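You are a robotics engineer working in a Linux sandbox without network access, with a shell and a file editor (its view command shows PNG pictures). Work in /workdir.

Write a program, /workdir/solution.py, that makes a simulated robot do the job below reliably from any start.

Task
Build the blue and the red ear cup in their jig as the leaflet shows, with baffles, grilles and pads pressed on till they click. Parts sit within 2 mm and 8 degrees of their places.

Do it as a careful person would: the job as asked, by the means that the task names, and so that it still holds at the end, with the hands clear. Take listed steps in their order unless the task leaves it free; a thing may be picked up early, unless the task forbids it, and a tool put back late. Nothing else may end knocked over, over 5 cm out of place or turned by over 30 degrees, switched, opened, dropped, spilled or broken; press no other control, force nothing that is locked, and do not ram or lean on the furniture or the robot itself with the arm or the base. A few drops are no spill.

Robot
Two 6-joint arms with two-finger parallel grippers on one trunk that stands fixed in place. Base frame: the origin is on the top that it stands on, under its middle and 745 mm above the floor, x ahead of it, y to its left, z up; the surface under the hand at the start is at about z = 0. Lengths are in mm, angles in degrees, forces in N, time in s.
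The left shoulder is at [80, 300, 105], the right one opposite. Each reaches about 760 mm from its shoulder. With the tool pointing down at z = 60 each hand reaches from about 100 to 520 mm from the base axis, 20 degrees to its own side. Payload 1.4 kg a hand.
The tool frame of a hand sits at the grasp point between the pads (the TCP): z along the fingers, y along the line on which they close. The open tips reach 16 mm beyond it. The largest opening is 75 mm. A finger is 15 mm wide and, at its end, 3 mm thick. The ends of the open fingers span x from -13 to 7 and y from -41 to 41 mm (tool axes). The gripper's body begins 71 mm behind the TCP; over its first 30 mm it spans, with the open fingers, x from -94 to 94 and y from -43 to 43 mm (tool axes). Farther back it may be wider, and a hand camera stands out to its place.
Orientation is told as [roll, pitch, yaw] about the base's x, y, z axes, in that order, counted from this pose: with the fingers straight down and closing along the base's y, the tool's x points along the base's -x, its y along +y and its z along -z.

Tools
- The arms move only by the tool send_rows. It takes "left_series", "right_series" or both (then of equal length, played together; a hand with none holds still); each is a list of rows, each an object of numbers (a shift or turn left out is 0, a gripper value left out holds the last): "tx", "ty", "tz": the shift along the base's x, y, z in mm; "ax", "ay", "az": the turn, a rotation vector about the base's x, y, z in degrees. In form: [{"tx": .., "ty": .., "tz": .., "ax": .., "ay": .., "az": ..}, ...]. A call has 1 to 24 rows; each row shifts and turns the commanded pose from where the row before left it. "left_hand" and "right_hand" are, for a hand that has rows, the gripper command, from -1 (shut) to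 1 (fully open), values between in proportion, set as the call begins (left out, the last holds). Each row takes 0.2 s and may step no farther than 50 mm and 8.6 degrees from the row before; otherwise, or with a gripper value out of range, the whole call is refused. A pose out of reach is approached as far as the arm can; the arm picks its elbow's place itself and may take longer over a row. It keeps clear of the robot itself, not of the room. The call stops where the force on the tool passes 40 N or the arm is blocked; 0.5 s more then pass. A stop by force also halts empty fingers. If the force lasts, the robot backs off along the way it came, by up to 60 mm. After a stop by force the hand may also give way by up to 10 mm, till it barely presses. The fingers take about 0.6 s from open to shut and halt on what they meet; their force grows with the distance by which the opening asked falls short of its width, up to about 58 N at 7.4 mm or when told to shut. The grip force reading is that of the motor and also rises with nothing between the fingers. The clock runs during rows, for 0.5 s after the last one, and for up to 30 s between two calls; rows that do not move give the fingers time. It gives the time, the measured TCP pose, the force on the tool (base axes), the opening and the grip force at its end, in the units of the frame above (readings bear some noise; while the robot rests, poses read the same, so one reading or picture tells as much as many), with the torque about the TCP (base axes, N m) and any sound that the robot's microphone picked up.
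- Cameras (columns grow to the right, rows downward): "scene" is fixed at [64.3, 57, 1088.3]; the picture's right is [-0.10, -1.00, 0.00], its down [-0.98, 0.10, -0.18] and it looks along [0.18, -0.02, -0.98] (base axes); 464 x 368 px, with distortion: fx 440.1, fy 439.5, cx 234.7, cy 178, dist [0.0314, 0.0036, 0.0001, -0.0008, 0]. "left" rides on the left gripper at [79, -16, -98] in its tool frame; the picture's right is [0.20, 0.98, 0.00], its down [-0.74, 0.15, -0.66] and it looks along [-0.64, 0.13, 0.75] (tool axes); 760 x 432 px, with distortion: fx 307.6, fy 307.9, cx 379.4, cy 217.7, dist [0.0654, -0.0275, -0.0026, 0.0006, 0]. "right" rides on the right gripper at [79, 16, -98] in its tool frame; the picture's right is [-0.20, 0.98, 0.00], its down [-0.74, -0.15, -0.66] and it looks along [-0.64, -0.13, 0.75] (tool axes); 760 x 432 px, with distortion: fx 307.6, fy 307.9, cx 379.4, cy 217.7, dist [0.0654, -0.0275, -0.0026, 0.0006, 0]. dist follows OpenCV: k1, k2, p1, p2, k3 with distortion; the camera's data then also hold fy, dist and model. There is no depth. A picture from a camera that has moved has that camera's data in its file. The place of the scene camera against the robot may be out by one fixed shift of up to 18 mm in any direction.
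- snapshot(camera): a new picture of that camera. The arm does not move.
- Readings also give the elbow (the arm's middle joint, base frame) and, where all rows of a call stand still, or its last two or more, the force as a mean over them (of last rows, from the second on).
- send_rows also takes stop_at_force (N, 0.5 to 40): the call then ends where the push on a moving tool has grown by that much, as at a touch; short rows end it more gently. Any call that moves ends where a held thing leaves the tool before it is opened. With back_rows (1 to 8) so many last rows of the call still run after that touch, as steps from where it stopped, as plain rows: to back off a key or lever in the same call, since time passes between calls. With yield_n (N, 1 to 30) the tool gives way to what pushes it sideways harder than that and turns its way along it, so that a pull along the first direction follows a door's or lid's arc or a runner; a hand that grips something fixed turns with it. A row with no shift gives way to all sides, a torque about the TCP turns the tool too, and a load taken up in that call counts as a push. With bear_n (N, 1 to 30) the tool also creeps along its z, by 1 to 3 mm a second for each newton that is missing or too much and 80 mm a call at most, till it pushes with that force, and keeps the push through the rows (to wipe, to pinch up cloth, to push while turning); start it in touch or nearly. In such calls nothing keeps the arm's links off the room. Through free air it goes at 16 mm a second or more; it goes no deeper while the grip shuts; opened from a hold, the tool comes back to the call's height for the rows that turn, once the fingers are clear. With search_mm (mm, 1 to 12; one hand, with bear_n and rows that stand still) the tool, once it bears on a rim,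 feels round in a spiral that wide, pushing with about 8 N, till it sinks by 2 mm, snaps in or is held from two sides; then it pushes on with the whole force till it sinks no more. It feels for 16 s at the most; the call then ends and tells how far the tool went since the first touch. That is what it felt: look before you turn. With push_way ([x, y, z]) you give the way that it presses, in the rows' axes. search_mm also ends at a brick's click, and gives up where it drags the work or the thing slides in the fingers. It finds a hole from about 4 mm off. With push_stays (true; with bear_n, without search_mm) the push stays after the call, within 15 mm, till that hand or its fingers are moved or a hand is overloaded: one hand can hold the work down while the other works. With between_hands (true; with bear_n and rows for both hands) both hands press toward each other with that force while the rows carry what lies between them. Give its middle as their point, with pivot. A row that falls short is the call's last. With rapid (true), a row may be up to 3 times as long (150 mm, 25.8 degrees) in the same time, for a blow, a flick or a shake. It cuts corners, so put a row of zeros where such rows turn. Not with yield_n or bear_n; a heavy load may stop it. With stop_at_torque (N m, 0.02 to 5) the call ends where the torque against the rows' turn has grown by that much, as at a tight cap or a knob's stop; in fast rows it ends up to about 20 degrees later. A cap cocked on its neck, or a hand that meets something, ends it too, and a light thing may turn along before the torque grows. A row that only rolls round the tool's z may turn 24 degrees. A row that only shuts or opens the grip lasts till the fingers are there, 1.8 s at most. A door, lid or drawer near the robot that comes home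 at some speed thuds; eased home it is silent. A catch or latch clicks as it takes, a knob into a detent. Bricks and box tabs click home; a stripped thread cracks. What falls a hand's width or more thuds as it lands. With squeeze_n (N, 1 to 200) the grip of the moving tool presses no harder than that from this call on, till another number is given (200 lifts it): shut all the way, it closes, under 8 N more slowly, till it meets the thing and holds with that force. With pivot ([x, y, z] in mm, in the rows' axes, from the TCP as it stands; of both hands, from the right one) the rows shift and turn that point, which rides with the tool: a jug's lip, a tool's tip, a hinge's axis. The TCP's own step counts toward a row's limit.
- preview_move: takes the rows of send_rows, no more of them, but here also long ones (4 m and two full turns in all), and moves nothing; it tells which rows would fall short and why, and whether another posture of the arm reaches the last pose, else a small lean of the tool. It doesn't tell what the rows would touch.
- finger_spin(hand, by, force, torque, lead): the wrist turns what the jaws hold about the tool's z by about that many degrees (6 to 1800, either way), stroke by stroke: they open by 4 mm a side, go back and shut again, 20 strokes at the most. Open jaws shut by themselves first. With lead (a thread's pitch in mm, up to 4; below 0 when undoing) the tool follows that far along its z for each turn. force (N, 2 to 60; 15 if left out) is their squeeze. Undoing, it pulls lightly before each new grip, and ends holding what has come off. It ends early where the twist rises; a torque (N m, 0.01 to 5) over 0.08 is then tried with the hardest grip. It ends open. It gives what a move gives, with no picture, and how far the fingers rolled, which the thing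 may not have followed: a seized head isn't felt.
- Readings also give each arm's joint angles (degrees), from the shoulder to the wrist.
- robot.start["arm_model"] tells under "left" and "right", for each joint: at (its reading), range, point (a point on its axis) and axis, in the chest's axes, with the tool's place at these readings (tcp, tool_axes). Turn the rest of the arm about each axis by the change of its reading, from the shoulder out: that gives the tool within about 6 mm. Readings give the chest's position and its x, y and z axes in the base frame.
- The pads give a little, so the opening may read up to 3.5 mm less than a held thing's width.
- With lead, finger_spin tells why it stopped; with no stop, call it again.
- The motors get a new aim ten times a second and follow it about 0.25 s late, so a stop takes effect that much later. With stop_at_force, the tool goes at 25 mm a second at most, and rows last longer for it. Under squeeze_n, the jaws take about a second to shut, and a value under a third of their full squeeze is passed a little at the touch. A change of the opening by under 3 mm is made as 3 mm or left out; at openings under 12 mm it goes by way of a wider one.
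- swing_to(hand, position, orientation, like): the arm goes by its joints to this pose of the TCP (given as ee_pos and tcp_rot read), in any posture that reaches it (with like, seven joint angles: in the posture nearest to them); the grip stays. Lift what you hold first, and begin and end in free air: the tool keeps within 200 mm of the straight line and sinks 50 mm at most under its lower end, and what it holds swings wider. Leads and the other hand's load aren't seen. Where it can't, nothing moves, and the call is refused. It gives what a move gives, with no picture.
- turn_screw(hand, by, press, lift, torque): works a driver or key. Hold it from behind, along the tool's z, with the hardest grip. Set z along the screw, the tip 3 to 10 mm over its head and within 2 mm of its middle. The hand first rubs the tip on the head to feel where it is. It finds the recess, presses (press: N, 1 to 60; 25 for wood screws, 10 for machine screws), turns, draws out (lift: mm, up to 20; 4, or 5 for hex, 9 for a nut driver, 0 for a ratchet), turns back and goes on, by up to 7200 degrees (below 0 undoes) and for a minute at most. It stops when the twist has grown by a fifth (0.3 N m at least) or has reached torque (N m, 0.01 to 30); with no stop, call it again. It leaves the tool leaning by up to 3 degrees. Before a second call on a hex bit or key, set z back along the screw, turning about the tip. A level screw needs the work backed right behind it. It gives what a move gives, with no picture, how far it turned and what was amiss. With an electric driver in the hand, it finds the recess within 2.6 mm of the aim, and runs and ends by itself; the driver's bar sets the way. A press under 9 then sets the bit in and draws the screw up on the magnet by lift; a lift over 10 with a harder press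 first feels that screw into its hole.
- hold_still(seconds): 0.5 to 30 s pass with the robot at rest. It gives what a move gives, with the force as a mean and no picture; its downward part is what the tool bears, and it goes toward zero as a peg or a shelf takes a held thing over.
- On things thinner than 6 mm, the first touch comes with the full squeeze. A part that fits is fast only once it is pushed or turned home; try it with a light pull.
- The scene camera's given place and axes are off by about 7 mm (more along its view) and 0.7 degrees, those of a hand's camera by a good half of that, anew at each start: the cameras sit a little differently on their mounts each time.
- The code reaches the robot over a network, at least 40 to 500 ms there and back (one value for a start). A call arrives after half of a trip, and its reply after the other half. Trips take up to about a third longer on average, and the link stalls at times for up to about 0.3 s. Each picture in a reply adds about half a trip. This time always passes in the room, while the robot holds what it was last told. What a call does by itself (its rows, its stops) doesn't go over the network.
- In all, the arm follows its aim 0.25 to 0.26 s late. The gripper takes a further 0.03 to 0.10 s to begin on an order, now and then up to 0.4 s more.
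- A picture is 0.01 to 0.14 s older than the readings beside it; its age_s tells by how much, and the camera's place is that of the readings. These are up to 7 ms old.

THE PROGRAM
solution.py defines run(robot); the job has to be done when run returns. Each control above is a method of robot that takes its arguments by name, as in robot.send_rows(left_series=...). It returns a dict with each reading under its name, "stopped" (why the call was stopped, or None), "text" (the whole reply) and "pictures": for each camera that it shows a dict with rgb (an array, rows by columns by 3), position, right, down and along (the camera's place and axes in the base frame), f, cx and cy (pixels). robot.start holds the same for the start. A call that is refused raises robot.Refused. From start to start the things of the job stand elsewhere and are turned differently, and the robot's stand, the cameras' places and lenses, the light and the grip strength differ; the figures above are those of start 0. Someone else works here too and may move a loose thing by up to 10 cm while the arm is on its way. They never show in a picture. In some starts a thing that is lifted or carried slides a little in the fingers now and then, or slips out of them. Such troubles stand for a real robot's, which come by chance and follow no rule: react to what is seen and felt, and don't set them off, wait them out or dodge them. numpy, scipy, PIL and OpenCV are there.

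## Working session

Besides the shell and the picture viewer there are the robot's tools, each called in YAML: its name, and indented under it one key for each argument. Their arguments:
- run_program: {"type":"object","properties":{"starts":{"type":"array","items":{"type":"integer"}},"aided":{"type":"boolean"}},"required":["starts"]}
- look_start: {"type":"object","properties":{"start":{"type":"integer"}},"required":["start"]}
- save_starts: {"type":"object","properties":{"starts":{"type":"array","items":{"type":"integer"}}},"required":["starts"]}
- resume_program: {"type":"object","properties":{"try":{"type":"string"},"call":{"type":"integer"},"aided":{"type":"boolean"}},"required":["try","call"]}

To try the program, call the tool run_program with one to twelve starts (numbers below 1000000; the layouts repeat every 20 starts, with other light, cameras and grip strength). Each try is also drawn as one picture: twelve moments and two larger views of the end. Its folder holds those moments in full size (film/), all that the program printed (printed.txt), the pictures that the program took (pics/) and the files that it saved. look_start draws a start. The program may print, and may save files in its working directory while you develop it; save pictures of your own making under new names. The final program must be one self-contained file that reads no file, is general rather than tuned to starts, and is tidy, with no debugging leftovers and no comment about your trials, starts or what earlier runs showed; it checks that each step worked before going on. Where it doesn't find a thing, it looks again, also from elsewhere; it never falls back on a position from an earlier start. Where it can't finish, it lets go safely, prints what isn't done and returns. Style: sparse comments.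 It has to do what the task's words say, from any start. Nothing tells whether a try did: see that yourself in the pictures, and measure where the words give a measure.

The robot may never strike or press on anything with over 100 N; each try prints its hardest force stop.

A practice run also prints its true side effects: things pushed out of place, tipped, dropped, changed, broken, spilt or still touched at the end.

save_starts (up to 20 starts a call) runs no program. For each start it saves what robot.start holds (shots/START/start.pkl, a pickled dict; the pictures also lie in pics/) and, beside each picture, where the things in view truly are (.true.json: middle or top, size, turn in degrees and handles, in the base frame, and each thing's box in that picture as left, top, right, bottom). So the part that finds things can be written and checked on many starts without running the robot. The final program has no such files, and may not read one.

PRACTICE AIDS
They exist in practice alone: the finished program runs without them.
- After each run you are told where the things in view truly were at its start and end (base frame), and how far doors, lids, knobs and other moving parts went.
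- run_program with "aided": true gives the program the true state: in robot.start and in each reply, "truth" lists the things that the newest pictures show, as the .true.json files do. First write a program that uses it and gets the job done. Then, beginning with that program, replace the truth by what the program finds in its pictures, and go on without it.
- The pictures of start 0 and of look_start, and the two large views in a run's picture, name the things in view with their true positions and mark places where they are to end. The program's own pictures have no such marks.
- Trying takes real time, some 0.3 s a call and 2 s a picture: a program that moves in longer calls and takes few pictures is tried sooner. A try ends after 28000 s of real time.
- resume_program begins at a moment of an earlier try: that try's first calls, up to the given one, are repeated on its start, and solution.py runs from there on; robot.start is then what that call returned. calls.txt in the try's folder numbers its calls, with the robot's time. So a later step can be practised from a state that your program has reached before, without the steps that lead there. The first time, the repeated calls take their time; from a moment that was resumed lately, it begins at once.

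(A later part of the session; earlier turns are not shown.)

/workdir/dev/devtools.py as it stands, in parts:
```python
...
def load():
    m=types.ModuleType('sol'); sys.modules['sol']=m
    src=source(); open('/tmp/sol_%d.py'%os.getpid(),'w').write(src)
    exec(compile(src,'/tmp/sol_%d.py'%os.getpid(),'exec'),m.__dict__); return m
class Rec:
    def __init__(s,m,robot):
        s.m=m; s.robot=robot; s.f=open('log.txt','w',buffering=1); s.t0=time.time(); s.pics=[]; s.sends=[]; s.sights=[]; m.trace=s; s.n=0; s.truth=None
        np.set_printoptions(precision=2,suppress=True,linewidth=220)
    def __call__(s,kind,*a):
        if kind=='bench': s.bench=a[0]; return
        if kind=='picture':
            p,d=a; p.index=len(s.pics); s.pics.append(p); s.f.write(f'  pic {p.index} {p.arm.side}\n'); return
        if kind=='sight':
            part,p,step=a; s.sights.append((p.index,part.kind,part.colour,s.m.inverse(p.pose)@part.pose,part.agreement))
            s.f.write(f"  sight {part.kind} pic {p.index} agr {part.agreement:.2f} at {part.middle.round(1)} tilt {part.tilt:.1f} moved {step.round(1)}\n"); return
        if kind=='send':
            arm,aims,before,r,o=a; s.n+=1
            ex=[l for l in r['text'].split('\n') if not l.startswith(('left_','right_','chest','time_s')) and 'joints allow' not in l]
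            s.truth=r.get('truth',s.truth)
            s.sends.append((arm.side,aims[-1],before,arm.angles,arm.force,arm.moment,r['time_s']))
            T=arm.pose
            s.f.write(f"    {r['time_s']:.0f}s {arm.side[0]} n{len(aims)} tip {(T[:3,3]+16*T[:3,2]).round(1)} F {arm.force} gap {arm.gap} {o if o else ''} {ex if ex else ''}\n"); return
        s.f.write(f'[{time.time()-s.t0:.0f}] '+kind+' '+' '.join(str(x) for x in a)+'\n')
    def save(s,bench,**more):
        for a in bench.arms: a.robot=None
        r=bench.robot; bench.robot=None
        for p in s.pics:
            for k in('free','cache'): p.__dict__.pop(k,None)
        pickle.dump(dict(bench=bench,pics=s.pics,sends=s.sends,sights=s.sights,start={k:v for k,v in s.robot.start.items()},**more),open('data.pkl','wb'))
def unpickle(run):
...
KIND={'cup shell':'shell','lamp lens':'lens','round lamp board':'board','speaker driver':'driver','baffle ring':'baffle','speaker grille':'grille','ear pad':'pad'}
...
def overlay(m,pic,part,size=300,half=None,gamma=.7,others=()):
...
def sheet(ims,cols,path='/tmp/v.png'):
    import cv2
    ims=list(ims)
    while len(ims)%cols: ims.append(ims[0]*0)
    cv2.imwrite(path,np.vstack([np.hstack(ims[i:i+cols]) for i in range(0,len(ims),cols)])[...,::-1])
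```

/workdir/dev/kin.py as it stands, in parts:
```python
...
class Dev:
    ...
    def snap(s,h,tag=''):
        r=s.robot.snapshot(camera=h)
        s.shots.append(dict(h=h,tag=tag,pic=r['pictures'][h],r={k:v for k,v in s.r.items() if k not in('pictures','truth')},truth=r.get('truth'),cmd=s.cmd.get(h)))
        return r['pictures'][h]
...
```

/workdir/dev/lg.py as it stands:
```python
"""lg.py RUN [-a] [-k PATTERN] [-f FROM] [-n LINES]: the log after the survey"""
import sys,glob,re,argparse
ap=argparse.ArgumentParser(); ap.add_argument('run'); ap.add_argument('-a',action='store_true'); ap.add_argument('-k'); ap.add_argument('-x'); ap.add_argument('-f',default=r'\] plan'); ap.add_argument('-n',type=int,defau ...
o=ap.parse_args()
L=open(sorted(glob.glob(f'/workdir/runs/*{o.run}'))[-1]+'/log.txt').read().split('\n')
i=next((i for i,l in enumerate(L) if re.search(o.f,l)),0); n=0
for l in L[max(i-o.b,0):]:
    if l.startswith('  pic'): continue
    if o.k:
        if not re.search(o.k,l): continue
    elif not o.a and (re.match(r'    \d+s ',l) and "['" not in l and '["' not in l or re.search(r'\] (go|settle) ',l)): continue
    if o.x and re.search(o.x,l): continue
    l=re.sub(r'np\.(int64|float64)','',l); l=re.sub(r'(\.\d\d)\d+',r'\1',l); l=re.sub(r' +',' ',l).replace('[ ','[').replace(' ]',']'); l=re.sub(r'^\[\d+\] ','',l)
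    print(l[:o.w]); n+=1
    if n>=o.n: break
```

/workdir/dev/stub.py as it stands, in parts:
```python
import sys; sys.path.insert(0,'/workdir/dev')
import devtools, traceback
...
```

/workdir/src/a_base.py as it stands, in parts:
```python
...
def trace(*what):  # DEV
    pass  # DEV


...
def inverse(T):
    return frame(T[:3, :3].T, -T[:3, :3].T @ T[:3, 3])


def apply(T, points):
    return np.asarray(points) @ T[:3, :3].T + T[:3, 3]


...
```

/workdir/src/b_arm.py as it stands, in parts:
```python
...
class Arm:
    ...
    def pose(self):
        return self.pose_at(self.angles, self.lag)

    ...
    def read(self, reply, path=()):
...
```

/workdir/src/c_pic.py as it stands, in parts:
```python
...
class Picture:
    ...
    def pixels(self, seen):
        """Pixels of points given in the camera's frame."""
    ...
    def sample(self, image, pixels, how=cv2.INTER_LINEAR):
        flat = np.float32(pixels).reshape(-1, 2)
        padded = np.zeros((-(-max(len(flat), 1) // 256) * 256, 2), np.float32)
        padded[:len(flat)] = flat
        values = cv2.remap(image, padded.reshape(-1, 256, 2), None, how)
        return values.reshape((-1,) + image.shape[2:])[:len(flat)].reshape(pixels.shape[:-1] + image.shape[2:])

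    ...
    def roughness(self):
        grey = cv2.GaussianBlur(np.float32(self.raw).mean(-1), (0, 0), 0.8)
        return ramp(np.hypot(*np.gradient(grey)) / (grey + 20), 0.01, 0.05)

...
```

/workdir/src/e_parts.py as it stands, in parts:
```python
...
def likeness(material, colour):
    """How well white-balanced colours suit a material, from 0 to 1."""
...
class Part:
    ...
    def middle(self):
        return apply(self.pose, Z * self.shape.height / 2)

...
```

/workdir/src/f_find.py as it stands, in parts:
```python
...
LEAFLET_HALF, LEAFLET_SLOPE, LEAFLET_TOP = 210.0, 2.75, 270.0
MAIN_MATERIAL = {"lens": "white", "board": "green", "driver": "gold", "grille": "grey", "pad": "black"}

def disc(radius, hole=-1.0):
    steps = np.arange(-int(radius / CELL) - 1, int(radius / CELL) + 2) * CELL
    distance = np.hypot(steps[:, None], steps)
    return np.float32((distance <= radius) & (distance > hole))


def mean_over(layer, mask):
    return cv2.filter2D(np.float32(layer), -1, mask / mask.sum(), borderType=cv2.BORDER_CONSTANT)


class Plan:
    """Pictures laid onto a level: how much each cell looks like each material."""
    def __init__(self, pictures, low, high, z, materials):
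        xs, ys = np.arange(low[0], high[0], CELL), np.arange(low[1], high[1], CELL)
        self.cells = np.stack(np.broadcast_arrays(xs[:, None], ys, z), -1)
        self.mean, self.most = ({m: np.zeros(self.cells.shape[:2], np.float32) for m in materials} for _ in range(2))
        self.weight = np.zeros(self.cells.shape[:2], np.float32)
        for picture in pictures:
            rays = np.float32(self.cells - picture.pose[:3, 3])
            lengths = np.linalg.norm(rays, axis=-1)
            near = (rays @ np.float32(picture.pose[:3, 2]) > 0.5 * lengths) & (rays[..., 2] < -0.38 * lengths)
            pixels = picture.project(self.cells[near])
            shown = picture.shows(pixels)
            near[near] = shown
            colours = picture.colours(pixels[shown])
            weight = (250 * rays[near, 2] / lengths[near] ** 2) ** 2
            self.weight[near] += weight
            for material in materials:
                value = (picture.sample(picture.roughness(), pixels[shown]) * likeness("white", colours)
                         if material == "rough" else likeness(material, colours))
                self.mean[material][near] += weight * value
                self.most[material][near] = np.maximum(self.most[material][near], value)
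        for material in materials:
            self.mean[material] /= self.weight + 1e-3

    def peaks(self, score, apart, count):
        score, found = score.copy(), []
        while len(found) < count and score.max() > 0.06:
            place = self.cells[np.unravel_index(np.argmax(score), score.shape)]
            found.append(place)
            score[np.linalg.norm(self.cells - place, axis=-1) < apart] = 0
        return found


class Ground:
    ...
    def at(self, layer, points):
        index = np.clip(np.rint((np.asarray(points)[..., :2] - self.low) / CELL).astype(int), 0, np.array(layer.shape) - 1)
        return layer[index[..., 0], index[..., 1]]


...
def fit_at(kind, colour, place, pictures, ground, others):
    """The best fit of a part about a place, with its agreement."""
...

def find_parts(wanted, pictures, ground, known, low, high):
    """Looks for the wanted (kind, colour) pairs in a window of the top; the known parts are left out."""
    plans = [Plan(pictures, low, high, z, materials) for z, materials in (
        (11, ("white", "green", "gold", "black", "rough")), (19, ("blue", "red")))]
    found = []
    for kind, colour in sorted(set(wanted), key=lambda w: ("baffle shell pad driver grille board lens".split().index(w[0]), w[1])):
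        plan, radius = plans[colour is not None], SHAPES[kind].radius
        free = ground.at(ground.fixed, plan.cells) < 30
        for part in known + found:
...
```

View /tmp/v.png

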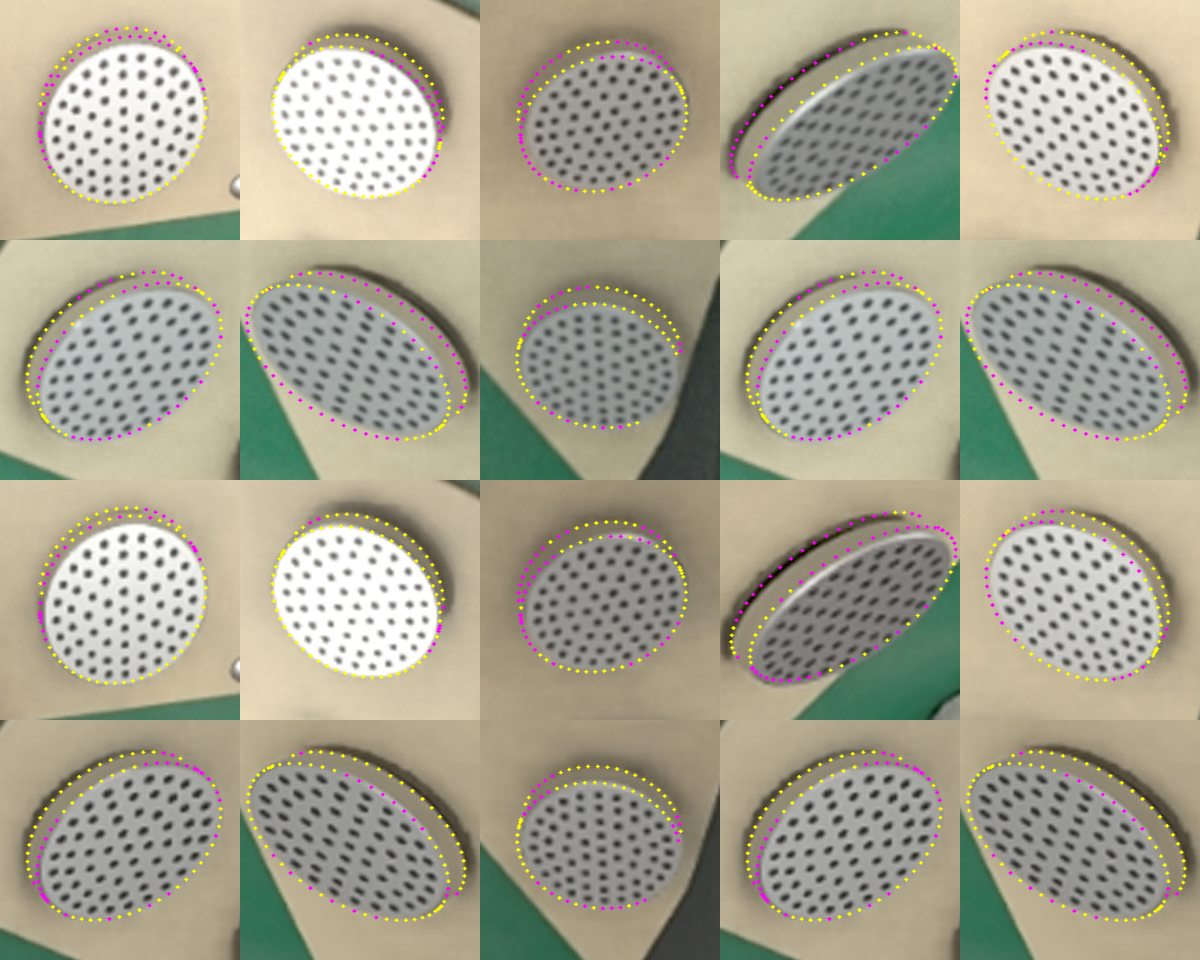

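```bash
cd /workdir; python - <<'E'
p='src/f_find.py'; s=open(p).read()
i=s.index("def find_parts")
s=s[:i]+'''def likely_places(kind, colour, plans, ground, known, count):
    """The places that look most like this kind of part."""
    radius, rated = SHAPES[kind].radius, []
    material, levels, hole = LOOKS[kind]
    for plan in (plans[z] for z in levels):
        free = ground.at(ground.fixed, plan.cells) < 30
        for part in known:
            free &= np.linalg.norm((plan.cells - part.middle)[..., :2], axis=-1) > part.shape.radius + 1
        layer = plan.mean[colour or material]
        if kind == "lens":
            bare = ground.at(ground.fixed, plan.cells) < JIG_TOP + 1
            layer = np.where(ground.at(ground.plate, plan.cells), plan.mean["rough"] * bare, layer)
        layer = layer * free
        score = free * (mean_over(layer, disc(radius, hole)) - 0.6 * mean_over(layer, disc(radius + 14, radius + 5)))
        rated += plan.peaks(score, radius + 5, count)
    places = []
    for _, place in sorted(rated, key=lambda r: -r[0]):
        if all(np.linalg.norm((place - other)[:2]) > radius for other in places):
            places.append(place)
    return places[:count]


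def find_parts(wanted, pictures, ground, known, low, high):
    """Looks for the wanted (kind, colour) pairs in a window of the top; the known parts are left out."""
    plans = {10: Plan(pictures, low, high, 10, ("white", "green", "gold", "black", "rough", "blue", "red")),
             19: Plan(pictures, low, high, 19, ("rough", "blue", "red"))}
    found = []
    for kind, colour in sorted(set(wanted), key=lambda w: (list(LOOKS).index(w[0]), w[1])):
        count, fits = wanted.count((kind, colour)), []
        for place in likely_places(kind, colour, plans, ground, known + found, count + 4):
            if sum(p.agreement > 0.62 for p in fits) >= count:
                break
            part = fit_at(kind, colour, place, pictures, ground, known + found)
            trace("fit", kind, colour, place, part and (round(part.agreement, 2), part.middle.round(1), round(part.tilt)))  # DEV
            if part is not None and part.agreement > 0.38:
                fits.append(part)
        for part in sorted(fits, key=lambda p: -p.agreement):
            apart = [np.linalg.norm(part.middle - p.middle) / max(part.shape.radius, p.shape.radius) for p in known + found]
            if count and min(apart, default=1) > 0.7:
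                found.append(part)
                count -= 1
    return found


'''
s=s.replace('''MAIN_MATERIAL = {"lens": "white", "board": "green", "driver": "gold", "grille": "grey", "pad": "black"}''','''# What each kind of part looks like from above, at which heights, and the radius of its hollow.
LOOKS = {"baffle": (None, (19, 10), -1), "shell": (None, (19,), -1), "pad": ("black", (10,), 13), "driver": ("gold", (10,), -1),
         "grille": ("rough", (19, 10), -1), "board": ("green", (10,), 7), "lens": ("white", (10,), -1)}''')
s=s.replace("            found.append(place)\n            score[np","            found.append((score.max(), place))\n            score[np")
s=s.replace('''picture.sample(picture.roughness(), pixels[shown]) * likeness("white", colours)''','''picture.sample(picture.roughness(), pixels[shown]) * likeness("shaded", colours)''')
open(p,'w').write(s)
p='dev/devtools.py'; s=open(p).read()
s=s.replace("def run_stub","def run_stub")
s=s.replace("""        np.set_printoptions(precision=2,suppress=True,linewidth=220)
""","""        np.set_printoptions(precision=2,suppress=True,linewidth=220)
        s.truths=[]; snap=robot.snapshot
        def snapshot(**k):
            r=snap(**k); s.truths.append(r.get('truth')); return r
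        robot.snapshot=snapshot
""")
s=s.replace("""            s.f.write(f"  sight {part.kind} pic {p.index} agr {part.agreement:.2f} at {part.middle.round(1)} tilt {part.tilt:.1f} moved {step.round(1)}\\n"); return""",
"""            T=[t for t in s.truths[p.index] or [] if KIND.get(t['name'])==part.kind]
            t=T and min(T,key=lambda t:np.linalg.norm(t['centre']-part.middle))
            s.f.write(f"  sight {part.kind} pic {p.index} agr {part.agreement:.2f} at {part.middle.round(1)} tilt {part.tilt:.1f} moved {step[:3].round(1)}"+(f" TRUE {t['centre']} t{t['tilt']} y{t['yaw']}" if t else '')+"\\n"); return""")
s=s.replace("sights=s.sights,","sights=s.sights,truths=s.truths,")
open(p,'w').write(s)
E
python dev/t7.py 012_start21 012_start22 012_start26 011_start0 | grep -o "BAD.*\|grille[^]]*]\|times.*" | cut -c1-100
```

```text
times 1 11 14 ('leaflet', np.float32(0.95376694), array([504. , -83.4,   6. ]), array([ 0.,  0., -3.
BAD grille 0.69 [ 2.8 -2.8 -4.9] 5 0 [ 319.8 -437.8   11.1]
grille 0.65 [ 0.3  0.8 -1.2]
BAD board 0.61 [-70.2 296.3   7.7] 0 0 [324.8 166.3  14.7]
BAD lens 0.59 [-117.  -243.5    0.4] 1 0 [390.   47.5   5.4]
times 1 9 14 ('leaflet', np.float32(0.9358763), array([514. , -55.1,   6. ]), array([ 0. ,  0. , -1.
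grille 0.80 [-0.   0.2 -0.4]
grille 0.71 [ 1.4 -0.8 -1.2]
times 1 9 13 ('leaflet', np.float32(0.9429873), array([508. ,  -7.4,   6. ]), array([0., 0., 3.]))
BAD pad 0.83 [173.1 342.1   6.7] 1 0 [340.1 120.1  14.7]
grille 0.74 [ 1.9  1.6 -1.3]
grille 0.72 [-0.9  0.1 -1.6]
times 1 8 14 ('leaflet', np.float32(0.9578203), array([524. , -11.1,   6. ]), array([0., 0., 3.]))
grille 0.72 [ 2.2 -1.1 -1.2]
grille 0.67 [-1.4  0.3 -2.4]
BAD lens 0.53 [87.  78.9  1.6] 134 43 [ 535.  -177.1    9.6]
```

run_program:
  starts: [21,22]
  aided: true

```text
start 21: the program ran to its end; ended at 2461 s after 2157 calls; force stops 0; side effects: none; picture: runs/018_start21/film.png
truly, at the start (base frame, mm): cup shell middle [114.0, 128.0, 12.0], turned -61.0 degrees; lamp lens middle [507.0, 291.0, 5.0], turned -159.0 degrees; round lamp board middle [325.0, 165.0, 13.0], turned -112.0 degrees; speaker driver middle [201.0, 23.0, 6.0], turned 61.0 degrees; cup shell middle [286.0, -313.0, 18.0], turned 144.0 degrees; lamp lens middle [390.0, 46.0, 5.0], turned -127.0 degrees; round lamp board middle [395.0, -130.0, 7.0], turned -64.0 degrees; speaker driver middle [500.0, -406.0, 6.0], turned 22.0 degrees; baffle ring middle [399.0, 260.0, 18.0], turned -90.0 degrees; speaker grille middle [317.0, 265.0, 16.0], turned -90.0 degrees; ear pad middle [496.0, 220.0, 8.0], turned 117.0 degrees; baffle ring middle [399.0, -430.0, 18.0], turned -90.0 degrees; speaker grille middle [317.0, -435.0, 16.0], turned -90.0 degrees; ear pad middle [266.0, -219.0, 12.0], turned -58.0 degrees; leaflet middle [600.0, -89.0, 133.0], turned -93.0 degrees; small pad carton middle [657.0, 395.0, 50.0], turned -92.0 degrees
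truly, at the end (base frame, mm): cup shell middle [296.0, -32.0, 20.0], turned -45.0 degrees; speaker driver middle [296.0, -32.0, 36.0], turned 70.0 degrees; cup shell middle [297.0, -136.0, 20.0], turned -92.0 degrees; round lamp board middle [297.0, -136.0, 21.0], turned -5.0 degrees; speaker driver middle [145.0, -20.0, 6.0], turned 103.0 degrees; baffle ring middle [296.0, -32.0, 33.0], turned -146.0 degrees; speaker grille middle [317.0, 265.0, 16.0], turned -90.0 degrees; baffle ring middle [297.0, -136.0, 33.0], turned 62.0 degrees; speaker grille middle [317.0, -435.0, 16.0], turned -90.0 degrees; ear pad middle [266.0, -219.0, 12.0], turned -58.0 degrees; small pad carton middle [657.0, 395.0, 50.0], turned -92.0 degrees; leaflet middle [600.0, -89.0, 133.0], turned -93.0 degrees
Trying again: a board does not go into the red cup
Trying again: a driver does not go into the blue cup
Trying again: a driver is not where it was
Trying again: a driver does not go into the red cup
Trying again: the right arm does not reach that far
Trying again: the right arm does not reach that far
Trying again: a driver is not where it was
Trying again: a driver is not where it was
Trying again: a driver is not where it was
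Trying again: a driver is not where it was
Trying again: a driver is not where it was
Trying again: there is no clear way to a driver
Trying again: there is no clear way to a driver
Trying again: there is no clear way to a driver
Stopped: the driver of the red cup could not be fitted. Not done: red driver, blue grille, red grille, blue pad, red pad.

start 22: the program ran to its end; ended at 707 s after 575 calls; force stops 0; side effects: ec shell red is still touched; picture: runs/018_start22/film.png
truly, at the start (base frame, mm): cup shell middle [400.0, 428.0, 12.0], turned 16.0 degrees; lamp lens middle [465.0, -130.0, 5.0], turned 83.0 degrees; round lamp board middle [229.0, 399.0, 7.0], turned -12.0 degrees; speaker driver middle [437.0, 37.0, 6.0], turned -153.0 degrees; cup shell middle [171.0, -287.0, 12.0], turned -80.0 degrees; lamp lens middle [475.0, -212.0, 5.0], turned -151.0 degrees; round lamp board middle [468.0, -451.0, 7.0], turned -99.0 degrees; speaker driver middle [322.0, -133.0, 14.0], turned -149.0 degrees; baffle ring middle [399.0, 310.0, 18.0], turned -90.0 degrees; speaker grille middle [397.0, 181.0, 10.0], turned -92.0 degrees; ear pad middle [211.0, -23.0, 8.0], turned 59.0 degrees; baffle ring middle [399.0, -380.0, 18.0], turned -90.0 degrees; speaker grille middle [317.0, -385.0, 16.0], turned -90.0 degrees; ear pad middle [291.0, -229.0, 14.0], turned 126.0 degrees; small pad carton middle [657.0, 445.0, 50.0], turned -92.0 degrees; leaflet middle [611.0, -54.0, 133.0], turned -92.0 degrees
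truly, at the end (base frame, mm): cup shell middle [297.0, 17.0, 20.0], turned -49.0 degrees; lamp lens middle [465.0, -130.0, 5.0], turned 83.0 degrees; round lamp board middle [229.0, 399.0, 7.0], turned -12.0 degrees; speaker driver middle [437.0, 37.0, 6.0], turned -153.0 degrees; cup shell middle [254.0, -336.0, 122.0], turned -156.0 degrees; lamp lens middle [475.0, -212.0, 5.0], turned -151.0 degrees; round lamp board middle [468.0, -451.0, 7.0], turned -99.0 degrees; speaker driver middle [293.0, -495.0, 6.0], turned 96.0 degrees; speaker grille middle [397.0, 181.0, 10.0], turned -92.0 degrees; ear pad middle [211.0, -23.0, 8.0], turned 59.0 degrees; baffle ring middle [399.0, -380.0, 18.0], turned -90.0 degrees; speaker grille middle [317.0, -385.0, 16.0], turned -90.0 degrees; ear pad middle [291.0, -229.0, 14.0], turned 126.0 degrees; small pad carton middle [657.0, 445.0, 50.0], turned -92.0 degrees; small driver carton middle [657.0, -505.0, 50.0], turned -95.0 degrees; leaflet middle [611.0, -54.0, 133.0], turned -92.0 degrees
Trying again: the right arm was stopped (out of reach)
Trying again: there is no clear way to a shell
Trying again: there is no clear way to a shell
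Trying again: there is no clear way to a shell
Trying again: the right arm was stopped (out of reach)
Trying again: the right arm was stopped (out of reach)
Stopped: the rows must be a list of 1 to 24 entries. Not done: red shell, blue lens, red lens, blue board, red board, blue baffle, red baffle, blue driver, red driver, blue grille, red grille, blue pad, red pad.
```

```bash
cd /workdir; python dev/lg.py start21 -k '\] (plan|rests|TROUBLE|gripped|press|borne|found)' -f 'found' -n 130 -w 130
```

```text
found baffle blue [399.4 260.3 17.4] 1 0.88
found baffle red [399.4 -429.9 17.6] 2 0.84
found shell blue [113.7 130. 11.8] 1 0.96
found shell red [285.7 -312. 18.] 0 0.77
found pad None [497.4 220.5 9.3] 1 0.75
found pad None [266.3 -218.1 11.8] 7 0.59
found driver None [500.3 -405.6 6.1] 0 0.58
found driver None [200.7 25.2 5.1] 0 0.48
found grille None [317.3 -435.4 14.4] 2 0.73
found grille None [317.5 265.5 14.3] 6 0.63
found board None [395.6 -129.3 7.9] 0 0.72
found board None [325.4 166.2 13.7] 0 0.72
found lens None [507.2 292.1 5.8] 1 0.81
found lens None [390.3 47.3 5.3] 1 0.66
plan shell blue [114. 130. 12.] 1.6 ('left', (285), 4)
gripped shell 56 54.5
borne [-0.24 0.3 0.99] [-1. 0.6 10.1]
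rests shell [0.13 0.64 1.57] 0.3 -0.59 1.27
rests shell [0.41 0.5 1.42] 0.0 -0.65 1.32
plan shell red [286. -312. 18.] 1.6 ('right', (0), 4)
gripped shell 56 54.5
borne [-0.94 -0.91 1.83] [-1.3 -0.4 10.]
rests shell [-0.66 -0.55 1.56] 1.1 0.32 1.09
rests shell [-0.24 -0.45 1.2] 0.4 0.32 0.84
plan lens blue [507. 292. 6.] 4.0 ('left', (0), 17)
gripped lens 18 16.2
borne [-0.94 -0.24 -0.13] [-0.9 0.7 10.]
rests lens [-0.08 -0.26 0.46] 1.2 0.18 0.82
rests lens [-0.28 -0.03 -0.17] 0.8 0.18 -0.22
plan lens red [390. 47. 5.] 4.1 ('left', (285), 17)
gripped lens 18 17.1
borne [-1.71 -0.22 -0.86] [3.5 -6.1 12.5]
rests lens [0.4 -1.21 -0.6] 7.0 0.16 -0.77
rests lens [0.42 -1.16 -0.39] 7.8 0.14 -0.86
plan board blue [325. 166. 14.] 2.8 ('left', 270, 4)
gripped board 13 12.2
borne [-1.43 0.77 -1.21] [-0.4 -0.9 9.4]
rests board [-0.93 0.55 -0.45] 10.5 -0.27 1.59
borne [-2.84 0.36 -0.58] [2.5 -2.7 11.5]
rests board [1.33 0.98 -1.02] 2.6 -0.22 0.29
rests board [0.95 1.08 -0.76] 2.5 -0.46 0.4
plan board red [396. -129. 8.] 2.7 ('right', 270, 4)
gripped board 13 12.2
borne [0.09 -0.61 2.26] [-0.6 0.1 10.2]
rests board [0.28 -0.17 1.13] 5.2 -0.48 2.92
borne [0.12 -0.21 2.43] [-0.9 0. 10.2]
rests board [-1.68 -0.3 1.3] 16.3 -1.06 3.39
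borne [0.23 -0.4 2.21] [0.6 0.8 10.7]
rests board [-1.12 0.15 1.08] 16.8 -1.81 3.86
borne [-0.43 0.7 1.37] [-0.5 -0.6 11.1]
rests board [1.3 0.07 0.49] 7.8 -1.94 4.03
borne [-0.01 0.18 3.15] [0.4 0.5 11.2]
rests board [-0.32 -0.28 2.84] 13.1 -2.17 5.21
borne [0.19 -0.38 3.31] [0.1 0.3 10.1]
rests board [-0.15 -0.77 3.06] 15.2 -2.23 6.49
TROUBLE a board does not go into the red cup
plan board red [202. -43. 9.] 2.6 ('right', 270, 4)
gripped board 13 12.2
borne [-0.19 0.28 1.97] [2.4 2.4 12.8]
rests board [-0.17 0.28 0.64] 3.7 -0.54 1.39
rests board [-0.4 0.44 0.51] 4.3 -0.4 1.36
plan baffle blue [399. 260. 17.] 1.6 ('left', (0), 4)
gripped baffle 56 55.1
borne [-1.34 0.68 0.82] [0.5 0.9 9.5]
rests baffle [-0.29 1.08 2.03] 1.4 -0.5 0.59
rests baffle [-0.27 1.17 1.6] 1.6 -0.58 -0.26
press 5 [0.2 -0.7 2.4 -0.4 0. 0.5] [1.6 -1.3 9.8]
press 10 [-0. -1.3 1.8 -0.5 0.2 0.5] [2.9 -3.7 17.]
press 15 [-0.3 -1.6 0.6 -0.6 0.1 0.5] [-0.1 -1.4 21.4]
rests baffle [-0.17 0.96 0.66] 1.0 -0.55 -1.07
plan baffle red [399. -430. 18.] 1.6 ('right', (330), 4)
gripped baffle 56 54.8
borne [-0.01 -0.71 2.54] [-1.3 0.6 10.7]
rests baffle [-0.8 -0.4 2.12] 0.2 0.09 1.01
rests baffle [-0.1 0.62 1.96] 1.6 -0.63 1.86
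press 5 [0.3 -0.2 2.7 -0.2 0.7 -0.9] [0.1 0.8 8.8]
press 10 [0.3 -0.1 2.9 -0.2 0.6 -0.9] [1.5 0.9 16.1]
press 15 [-0.2 -0.5 2. -0.2 0.7 -0.9] [-0.6 1. 22.7]
rests baffle [0.44 0.68 0.24] 1.2 -0.55 1.12
plan driver blue [201. 27. 5.] 1.6 ('left', (300), 4)
gripped driver 40 38.3
borne [-0.37 -0.22 2.27] [0.4 -1.9 10.3]
rests driver [0.37 -0.04 2.22] 1.0 -0.16 2.85
borne [-0.11 -0.33 1.85] [-0.4 0.5 10.3]
rests driver [0.36 -0.39 1.7] 1.8 0.14 2.91
borne [0.22 -0.36 1.9] [-0.4 1.2 9.9]
rests driver [-0.38 0.41 3.44] 9.3 0.21 5.14
borne [0.05 -0.35 2.51] [-0.2 0.1 9.6]
rests driver [0.07 -0.11 2.2] 4.7 0.27 3.77
borne [-0.86 -0.81 3.04] [0.8 -1.7 10.8]
rests driver [-0.28 0.15 2.88] 6.2 0.35 4.33
borne [-0.57 -1.07 1.88] [-0.8 3.5 8.4]
rests driver [-0.4 -0.33 2.64] 6.0 0.8 4.45
TROUBLE a driver does not go into the blue cup
plan driver blue [357. 377. 5.] 1.6 ('left', (300), 4)
gripped driver 40 38.3
borne [-1.1 -0.25 -0.77] [0.6 -1.3 10.1]
rests driver [0.67 -0.47 -0.03] 0.4 -0.1 0.96
rests driver [0.54 -0.27 -0.01] 0.6 -0.12 0.74
plan driver red [500. -406. 6.] 1.9 ('right', (315), 4)
TROUBLE a driver is not where it was
found driver None [501. -461.7 6.5] 0 0.66
plan driver red [501. -462. 6.] 2.0 ('right', (345), 9)
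gripped driver 40 38.6
borne [-0.83 -0.59 3.05] [-1. 0.6 11.8]
rests driver [0.84 0.47 2.34] 1.9 -0.11 3.83
borne [0.37 0.16 3.2] [0.6 1.3 12.4]
rests driver [0.81 0.32 2.31] 4.1 -0.11 4.33
borne [0.47 -0.13 2.87] [-0.3 0.2 11.3]
rests driver [0.74 0.19 2.41] 5.5 -0.08 4.79
borne [-0.42 -0.08 2.46] [-0.8 1. 11.4]
rests driver [2.25 0.56 3.69] 2.1 -0.17 6.67
borne [-0.49 -0.68 3.02] [-1.1 -0.9 10.4]
rests driver [0.44 0.01 2.56] 7.2 -0.15 5.32
borne [0.07 -1.27 3.2] [-2.9 -0.7 10.2]
rests driver [0.36 -0.15 3.22] 8.6 -0.13 6.5
TROUBLE a driver does not go into the red cup
plan driver red [199. -40. 5.] 1.6 ('right', (345), 4)
gripped driver 40 38.3
borne [-0.05 -1.04 2.58] [-3.3 -1.7 10.9]
rests driver [0.74 0.21 2.02] 2.9 0.05 3.85
borne [0.26 0.04 2.82] [-0.2 0.3 11.]
rests driver [2.33 0.97 4.61] 2.1 -0.26 8.02
borne [0.1 -0.35 3.59] [-4.4 -1.9 9.6]
rests driver [2.73 0.42 4.62] 2.6 0.01 9.56
borne [-0.18 0.37 4.25] [-3.6 -2.7 9.1]
rests driver [-0.08 -0.6 4.15] 11.8 -0.17 8.5
borne [-0.49 -0.04 4.57] [-5.7 -3.9 8.8]
rests driver [-0.64 -0.32 4.54] 15.2 -0.93 10.42
borne [0.7 -0.2 4.8] [-2.6 -0.3 17.3]
```

```bash
cd /workdir; python dev/lg.py start21 -f 'plan driver red .501' -n 48 -w 150 -x 'anchor|sight shell'
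```

```text
mount left [-5.3 1. 7.9] 1.0
jig left 0.13 279 0.86 [305.5 -99.3 15.1] [-2. -5.3 -1.7]
jig left 0.08 148 0.8 [301.9 -96.1 9.2] [-1. -4.3 -1.8]
jig left False 57 0.2 [305.8 -85.2 11.4] [-0.6 -0.1 2.1]
jig left 0.17 267 0.89 [295.6 -85.6 11.4] [-0.6 -0.2 2.]
jig left False 247 0.93 [293.7 -84.1 9.1] [-0.2 -0. -0.4]
jig left False 306 0.94 [292.8 -83.5 8.3] [0.3 -0. -0.4]
jig left False 226 0.83 [293.5 -84.3 8.1] [-0.4 0. -0.4]
jig left False 244 0.95 [294.9 -81.3 8.1] [0.1 0.1 -0.3]
jig left False 222 0.96 [294.5 -83. 8.] [-0.2 -0.1 -0.2]
mount right [-1.4 1.3 7.5] 1.0
jig right 0.02 0 0.0 [381. 200. 8.] [0. 0. -15.]
jig right 0.29 345 0.99 [293.8 -91.5 3.1] [-1.3 2.1 3.]
jig right 0.11 242 0.86 [292.1 -93.4 4.7] [-1.1 2.3 2.9]
jig right 0.22 265 0.81 [285.5 -93.6 6.] [-0.7 3.1 2.9]
jig right False 209 0.87 [296.3 -83.5 8.5] [0.1 0.1 -0.]
jig right False 171 0.8 [296.6 -83.3 7.7] [0.1 0.3 0.1]
jig right False 291 0.9 [296.1 -84.3 8.1] [-0.1 0.2 -0.1]
jig right False 156 0.88 [297. -83.2 7.3] [0.4 -0. -0.1]
jig right False 117 0.93 [296.6 -84.2 8.3] [-0.1 -0. 0.1]
jig right False 199 0.86 [296.8 -84.1 8.] [-0.2 -0.2 -0.1]
leaflet 0.93 [504. -81.81 6.] [0. 0. -3.]
fit baffle blue [400. 261.19 19.] ((0.88), array([399.4, 260.3, 17.4]), 1)
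fit baffle red [400. -430.81 19.] ((0.84), array([399.4, -429.9, 17.6]), 2)
fit shell blue [114. 131.19 19.] ((0.96), array([113.7, 130. , 11.8]), 1)
fit shell red [286. -312.81 19.] ((0.77), array([285.7, -312. , 18.]), 0)
fit pad None [496. 221.19 10.] ((0.75), array([497.4, 220.5, 9.3]), 1)
fit pad None [266. -218.81 10.] ((0.59), array([266.3, -218.1, 11.8]), 7)
fit pad None [78. -370.81 10.] ((0.14), array([80.2, -371.7, 18.8]), 13)
fit pad None [80. 367.19 10.] ((0.13), array([82.6, 364.8, 16.5]), 16)
fit pad None [76. -228.81 10.] ((0.21), array([71.6, -225.9, 13.1]), 18)
fit pad None [76. 231.19 10.] ((0.2), array([74.3, 230.9, 16.3]), 18)
fit driver None [502. -406.81 10.] ((0.58), array([500.3, -405.6, 6.1]), 0)
fit driver None [200. 25.19 10.] ((0.48), array([200.7, 25.2, 5.1]), 0)
fit driver None [586. -608.81 10.] ((0.02), array([586.8, -612.2, 7.5]), 3)
fit driver None [610. -660.81 10.] ((0.1), array([610.9, -662.9, 9.9]), 29)
fit driver None [588. 335.19 10.] ((0.02), array([593.8, 332.1, 8.5]), 26)
fit driver None [588. 361.19 10.] ((0.02), array([589.2, 360.7, 8.8]), 29)
fit grille None [316. 265.19 19.] ((0.63), array([317.5, 265.5, 14.3]), 6)
fit grille None [316. -434.81 19.] ((0.73), array([317.3, -435.4, 14.4]), 2)
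fit board None [394. -128.81 10.] ((0.72), array([395.6, -129.3, 7.9]), 0)
fit board None [326. 167.19 10.] ((0.72), array([325.4, 166.2, 13.7]), 0)
fit lens None [506. 291.19 10.] ((0.81), array([507.2, 292.1, 5.8]), 1)
fit lens None [390. 47.19 10.] ((0.66), array([390.3, 47.3, 5.3]), 1)
found baffle blue [399.4 260.3 17.4] 1 0.88
found baffle red [399.4 -429.9 17.6] 2 0.84
found shell blue [113.7 130. 11.8] 1 0.96
found shell red [285.7 -312. 18.] 0 0.77
```

```bash
cd /workdir; sed -i "s/^i=next((i for i,l in enumerate(L) if re.search(o.f,l)),0); n=0/L=[re.sub(r' +',' ',l).replace('[ ','[') if l.startswith('[') else l for l in L]\ni=next(i for i,l in enumerate(L) if re.search(o.f,l)); n=0/" dev/lg.py; python dev/lg.py start21 -f 'plan driver red .501' -n 34 -w 150 -x 'anchor|sight shell'
```

```text
plan driver red [501. -462. 6.] 2.0 ('right', (345), 9)
 sight driver pic 201 agr 0.82 at [502. -461.5 7.1] tilt 0.5 moved [1. 0.3 0.6] TRUE [500.0, -461.0, 6.0] t0 y21.0
 sight driver pic 202 agr 0.55 at [502.1 -462.2 7.4] tilt 0.8 moved [0.2 -0.8 0.3] TRUE [500.0, -461.0, 6.0] t0 y21.0
miss [0.5 -0.2 -0.4 -0. 0.2 -0.1]
gripped driver 40 38.6
 sight driver pic 203 agr 0.43 at [501.8 -461.9 26.] tilt 0.7 moved [0.1 -0.2 0.1] TRUE [499.0, -461.0, 25.0] t0 y21.0
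 sight driver pic 203 agr 0.46 at [501.4 -461.8 26.3] tilt 0.2 moved [-0.3 -0.1 0.4] TRUE [499.0, -461.0, 25.0] t0 y21.0
 sight driver pic 203 agr 0.34 at [502.8 -462.1 27.5] tilt 7.9 moved [0.3 -0.2 1.8] TRUE [499.0, -461.0, 25.0] t0 y21.0
 sight driver pic 203 agr 0.29 at [500.8 -461.8 27.7] tilt 6.9 moved [-0.1 -0.2 1.2] TRUE [499.0, -461.0, 25.0] t0 y21.0
 sight driver pic 203 agr 0.14 at [504.2 -463.1 27.1] tilt 23.9 moved [1.5 -1.1 1.6] TRUE [499.0, -461.0, 25.0] t0 y21.0
 sight driver pic 203 agr 0.27 at [499. -460.9 25.] tilt 20.9 moved [-1.7 0.7 -2.1] TRUE [499.0, -461.0, 25.0] t0 y21.0
 sight driver pic 204 agr 0.76 at [294.9 -134.8 59.7] tilt 0.8 moved [-0.1 -0. -0.] TRUE [295.0, -136.0, 60.0] t1 y70.0
 sight driver pic 205 agr 0.66 at [296.9 -135. 46.1] tilt 0.1 moved [0.2 0.1 -0.2] TRUE [297.0, -136.0, 47.0] t0 y71.0
aim [-0.84 0.07 -0.] 11.31 0.1
 sight driver pic 206 agr 0.65 at [297. -135.5 43.8] tilt 0.2 moved [0.2 0.1 -0.1] TRUE [296.0, -137.0, 45.0] t1 y71.0
aim [-0.25 -0.16 -0.] 9.05 0.2
dipped 0 [-0.64 -0.54 3.14] [-3.5 0.2 4.6]
dipped 0 [-0.64 -0.57 3.12] [-5.3 -2.8 4.2]
dipped 1.0 [-0.74 -0.61 3.03] [-3.2 -2.1 4.9]
dipped 2.5 [-0.68 -0.54 2.95] [-4.9 -2.2 5.2]
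borne [-0.83 -0.59 3.05] [-1. 0.6 11.8]
 sight driver pic 207 agr 0.37 at [297.4 -135.4 37.4] tilt 2.2 moved [0.2 0.1 -0.] TRUE [296.0, -137.0, 39.0] t3 y71.0
 sight driver pic 207 agr 0.39 at [297.6 -135.3 37.1] tilt 1.9 moved [0.4 0.3 -0.3] TRUE [296.0, -137.0, 39.0] t3 y71.0
 sight driver pic 207 agr 0.32 at [298.5 -135. 38.5] tilt 4.6 moved [0.6 -0.1 1.4] TRUE [296.0, -137.0, 39.0] t3 y71.0
 sight driver pic 207 agr 0.31 at [297.2 -135.5 37.9] tilt 10.4 moved [0.5 0.6 -0.] TRUE [296.0, -137.0, 39.0] t3 y71.0
 sight driver pic 207 agr 0.14 at [299.6 -134.1 37.4] tilt 21.3 moved [1.6 0.9 0.5] TRUE [296.0, -137.0, 39.0] t3 y71.0
 sight driver pic 207 agr 0.22 at [294.5 -136.2 36.2] tilt 27.1 moved [-2.4 -0.2 -2.1] TRUE [296.0, -137.0, 39.0] t3 y71.0
rests driver [0.84 0.47 2.34] 1.9 -0.11 3.83
 sight driver pic 208 agr 0.58 at [297.8 -135.2 45.1] tilt 2.3 moved [-0. -0.1 -0.1] TRUE [296.0, -137.0, 46.0] t3 y71.0
aim [0.09 -0.18 0.] 10.38 2.3
dipped 0 [0.43 0.21 3.12] [-2.8 -0.4 3.4]
dipped 0 [0.61 0.21 3.04] [-4.6 -1.6 3.9]
dipped 1.0 [0.54 0.24 2.95] [-3.2 -2.3 4.6]
dipped 2.5 [0.54 0.2 2.92] [-5. -2.2 5.7]
```

```bash
cd /workdir; cat > dev/z.py <<'E'
"""z.py RUN idx[:kind].. : zoomed views about the fingertips, with the fitted part of that picture"""
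import sys; sys.path.insert(0,'/workdir/dev')
import devtools as D, numpy as np, cv2, glob, os
m=D.load(); run=os.path.basename(sorted(glob.glob(f'/workdir/runs/*{sys.argv[1]}'))[-1]); d=D.unpickle(run); P=d['pics']; ims=[]; S=int(os.environ.get('S',400)); H=float(os.environ.get('H',95))
for a in sys.argv[2:]:
    i,_,kind=a.partition(':'); p=P[int(i)]; s=[s for s in d['sights'] if s[0]==int(i) and s[1]==kind]
    if s:
        s=max(s,key=lambda s:s[4]); part=m.Part(s[1],s[2],p.pose@s[3]); im=D.overlay(m,p,part,S,H)
    else:
        c=p.pixels(m.apply(m.inverse(p.arm.mount),[0,0,22.])); k=S/2/H
        im=cv2.warpAffine(p.raw,np.array([[k,0,S/2-k*c[0]],[0,k,S/2-k*c[1]]]),(S,S),flags=cv2.INTER_CUBIC); im=((im/255.)**.7*255).astype(np.uint8)
    cv2.putText(im,a,(4,16),0,.55,(255,255,255),2); ims.append(im)
D.sheet(ims,min(len(ims),int(os.environ.get('C',4))))
E
grep -n "sight driver\|plan driver\|rests driver" runs/018_start21/log.txt | awk '/plan/{print} /sight/{last=$5} /rests/{print "   ",last}' | head -24 | cut -c1-60 | tr '\n' ' '; python dev/z.py start21 203 204 206 207 207:driver 206:driver 203:driver 201:driver
```

```text
1528:[878] plan driver blue [201.  27.   5.] 1.6 ('left', np     161     164     169     174     179     184 2015:[1219] plan driver blue [357. 377.   5.] 1.6 ('left', n     195     196 2135:[1279] plan driver red [ 500. -406.    6.] 1.9 ('right' 2156:[1292] plan driver red [ 501. -462.    6.] 2.0 ('right'     207     209     214     219     224     229 2616:[1615] plan driver red [199. -40.   5.] 1.6 ('right', n     239     244     249     254     259 
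```

View /tmp/v.png

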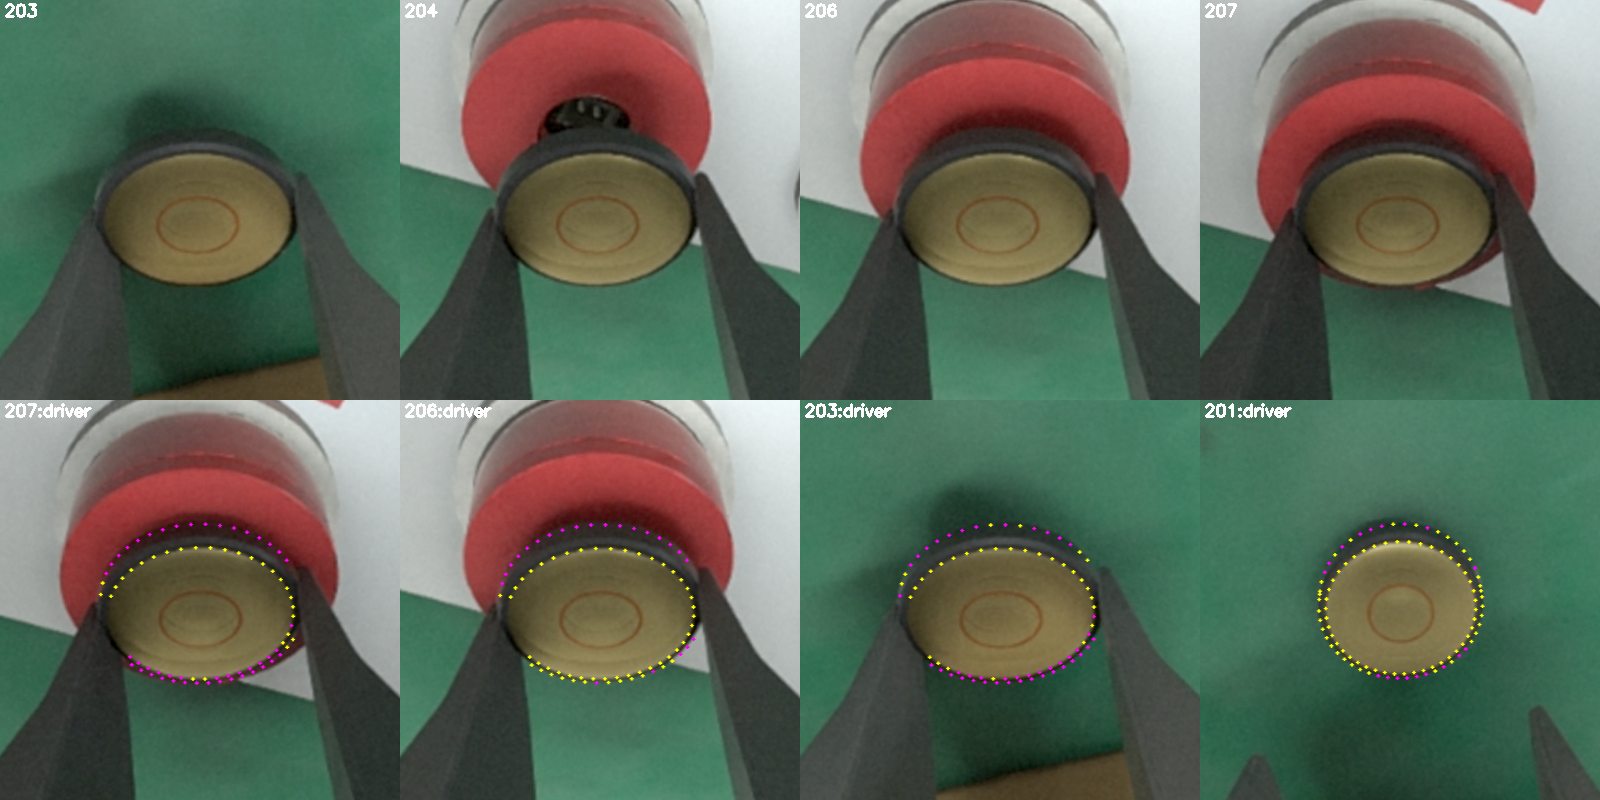

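```bash
cd /workdir; grep -n "pic \|plan\|held\|gripped" runs/014_start21/log.txt | tail -60 | cut -c1-50 | sed 's/^[0-9]*: *//' | tr '\n' ';'; ls runs/014_start21; cat dev/shapefit.py | head -60
```

```text
[130] plan board 1.6729471461735068 90 9;pic 52 right;sight board pic 52 agr 0.77 at [ 397.4 -129.;pic 53 right;sight board pic 53 agr 0.59 at [ 397.1 -128.;[138] gripped board 13 22.3;pic 54 right;sight board pic 54 agr 0.16 at [ 396.7 -129.;pic 55 left;pic 56 left;pic 57 left;pic 58 left;[165] plan baffle 1.6247436753311395 90 9;pic 59 left;sight baffle pic 59 agr 0.80 at [399.3 259.8;pic 60 left;sight baffle pic 60 agr 0.84 at [399.8 260.4;[176] gripped baffle 56 55.1;pic 61 left;sight baffle pic 61 agr 0.94 at [398.  260.8;pic 62 right;pic 63 right;pic 64 right;pic 65 right;[209] plan driver 2.623930898377182 0 9;pic 66 right;sight driver pic 66 agr 0.64 at [201.7  26.1;pic 67 right;sight driver pic 67 agr 0.54 at [200.6  26.7;[216] gripped driver 40 38.9;pic 68 right;sight driver pic 68 agr 0.47 at [200.9  25.9;pic 69 left;pic 70 left;pic 71 left;pic 72 left;[239] plan grille 1.6152903291582126 90 9;pic 73 left;sight grille pic 73 agr 0.66 at [317.  266. ;pic 74 left;sight grille pic 74 agr 0.81 at [318.3 266.2;[247] gripped grille 45 44.1;pic 75 left;sight grille pic 75 agr 0.90 at [318.2 267.1;pic 76 right;pic 77 right;pic 78 right;pic 79 right;[273] plan pad 69.14406797932482 330 -30;pic 80 left;sight pad pic 80 agr 0.70 at [496.4 220.1   ;pic 81 left;sight pad pic 81 agr 0.66 at [496.3 219.3   ;[280] gripped pad 58 57.4;pic 82 left;sight pad pic 82 agr 0.59 at [495.6 219.8  2;pic 83 right;pic 84 right;pic 85 right;pic 86 right;calls.txt
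data.pkl
film
film.png
log.txt
pics
printed.txt
solution.py
"""joint refinement of a profile and the poses"""
import sys; sys.path.insert(0,'/workdir/dev')
import devtools as D, numpy as np, pickle, glob, cv2
np.set_printoptions(precision=2,suppress=True,linewidth=200)
m=D.load(); kind=sys.argv[1]; S=m.SHAPES[kind]
views=[]
for run in ['014_start21']+sys.argv[2:]:
    d=D.unpickle(run)
    for k,p,pose in d.get('shots',[]):
        if k==kind and k!='board':
            best=max((m.Part(k,'blue',m.shifted(pose,v)).fit([p],(5,3,2,1,1),[8,8,8,3,3,3],slack=.01) for v in np.r_[np.eye(3)*4,-np.eye(3)*4]),key=lambda q:q.agreement)
            print('shot',p.index,round(best.agreement,2),m.step_between(pose,best.pose)); views.append([p,best,3.])
    for i,k,c,s,ag in d['sights']:
        if k==kind and ag>.3: p=d['pics'][i]; views.append([p,m.Part(k,c,p.pose@s),1.])
nshow=len(views)
for f in sorted(glob.glob('/tmp/marks_*.pkl')):
    b,parts,res,P=pickle.load(open(f,'rb'))
    L=[(P[i],m.Part(kind,parts[ip].colour,P[i].pose@s)) for ip,i,sh,s in res if parts[ip].kind==kind and sh>.35]
    L=sorted(L,key=lambda a:-a[0].scale_at(a[1].middle))[:7]
    views+=[[p,q,.5] for p,q in L]; del b,P
import re
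src=open('/workdir/src/e_parts.py').read()
prof=[]; orig=m.Shape.__init__
def grab(self,profile,block=None): self.profile=profile; orig(self,profile,block)
m.Shape.__init__=grab
ns=dict(m.__dict__); exec(src[src.index('SHAPES = {'):src.index('class Part:')],ns); S=ns['SHAPES'][kind]
C0=S.corners.copy(); n=len(C0)
sig=np.full((n,2),1.0); sig[C0[:,0]==0,0]=1e-3; sig[C0[:,0]==C0[:,0].max(),0]=.03; sig[C0[:,1]==0,1]=1e-2; sig[C0[:,1]==C0[:,1].max(),1]=.05
for it in range(4):
    A=np.diag(1/sig.ravel()**2); b=-A@(S.corners-C0).ravel(); ag=[]
    for i in range(n):
        j=(i+1)%n
        for c in(0,1):
            if C0[i,c]==C0[j,c]:
                v=np.zeros(2*n); v[2*i+c]=30; v[2*j+c]=-30; A+=np.outer(v,v); b-=v*(v@S.corners.ravel())
    for p,q,w in views:
        q.shape=S; q.fit([p],(1.5,1),[4,4,2,1,1,3] if w<3 else [4,4,4,2,2,2],slack=.01); ag.append(q.agreement)
        f=q.match(p,q.pose,max(1.6,(1.8-.3*it)*p.scale_at(q.middle)))
        if len(f)<20: continue
        pts,sl,miss,ql=f[:,:3],f[:,3:6],f[:,6],f[:,7]
        rz=np.c_[np.hypot(*pts[:,:2].T),pts[:,2]]; off=rz[:,None]-S.corners
        al=np.clip((off*S.faces).sum(-1)/(S.faces**2).sum(-1),0,1); dd=np.linalg.norm(off-al[...,None]*S.faces,axis=-1); k=dd.argmin(1); t=al[np.arange(len(k)),k]; ok=dd.min(1)<.05
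        g=np.c_[(sl[:,:2]*m.unit(pts[:,:2])).sum(1),sl[:,2]]*ok[:,None]; Js=np.zeros((len(k),n,2))
        Js[np.arange(len(k)),k]+=g*(1-t)[:,None]; Js[np.arange(len(k)),(k+1)%n]+=g*t[:,None]; Js=Js.reshape(len(k),-1)
        Jp=np.c_[sl,np.radians(np.cross(pts,sl))]; W=w*ql/(1+(miss/(1.6-.25*it))**2)**2/.6**2
        H=Jp.T@(Jp*W[:,None])+np.diag(1/np.array([4,4,2,1,1,3.])**2); B=Js.T@(Jp*W[:,None]); Hi=np.linalg.inv(H)
        A+=Js.T@(Js*W[:,None])-B@Hi@B.T; b-=Js.T@(W*miss)-B@Hi@(Jp.T@(W*miss))
    C=S.corners+np.linalg.solve(A,b).reshape(-1,2); C[:,0]=np.maximum(C[:,0],0)*(C0[:,0]>0); sd=np.sqrt(np.diag(np.linalg.inv(A))).reshape(-1,2)
    S=m.Shape([(c[0],c[1])+tuple(p[2:]) for c,p in zip(C,S.profile)],S.block); print(it,len(views),np.mean(ag).round(3))
for c0,c,s in zip(C0,C,sd): print(c0,'->',c,'+-',s)
ims=[]
for p,q,w in (views[:nshow]+views[nshow::7])[:8]: q.shape=S; ims.append(D.overlay(m,p,q,330,gamma=.6))
D.sheet(ims,8,f'/tmp/sf_{kind}.png')
```

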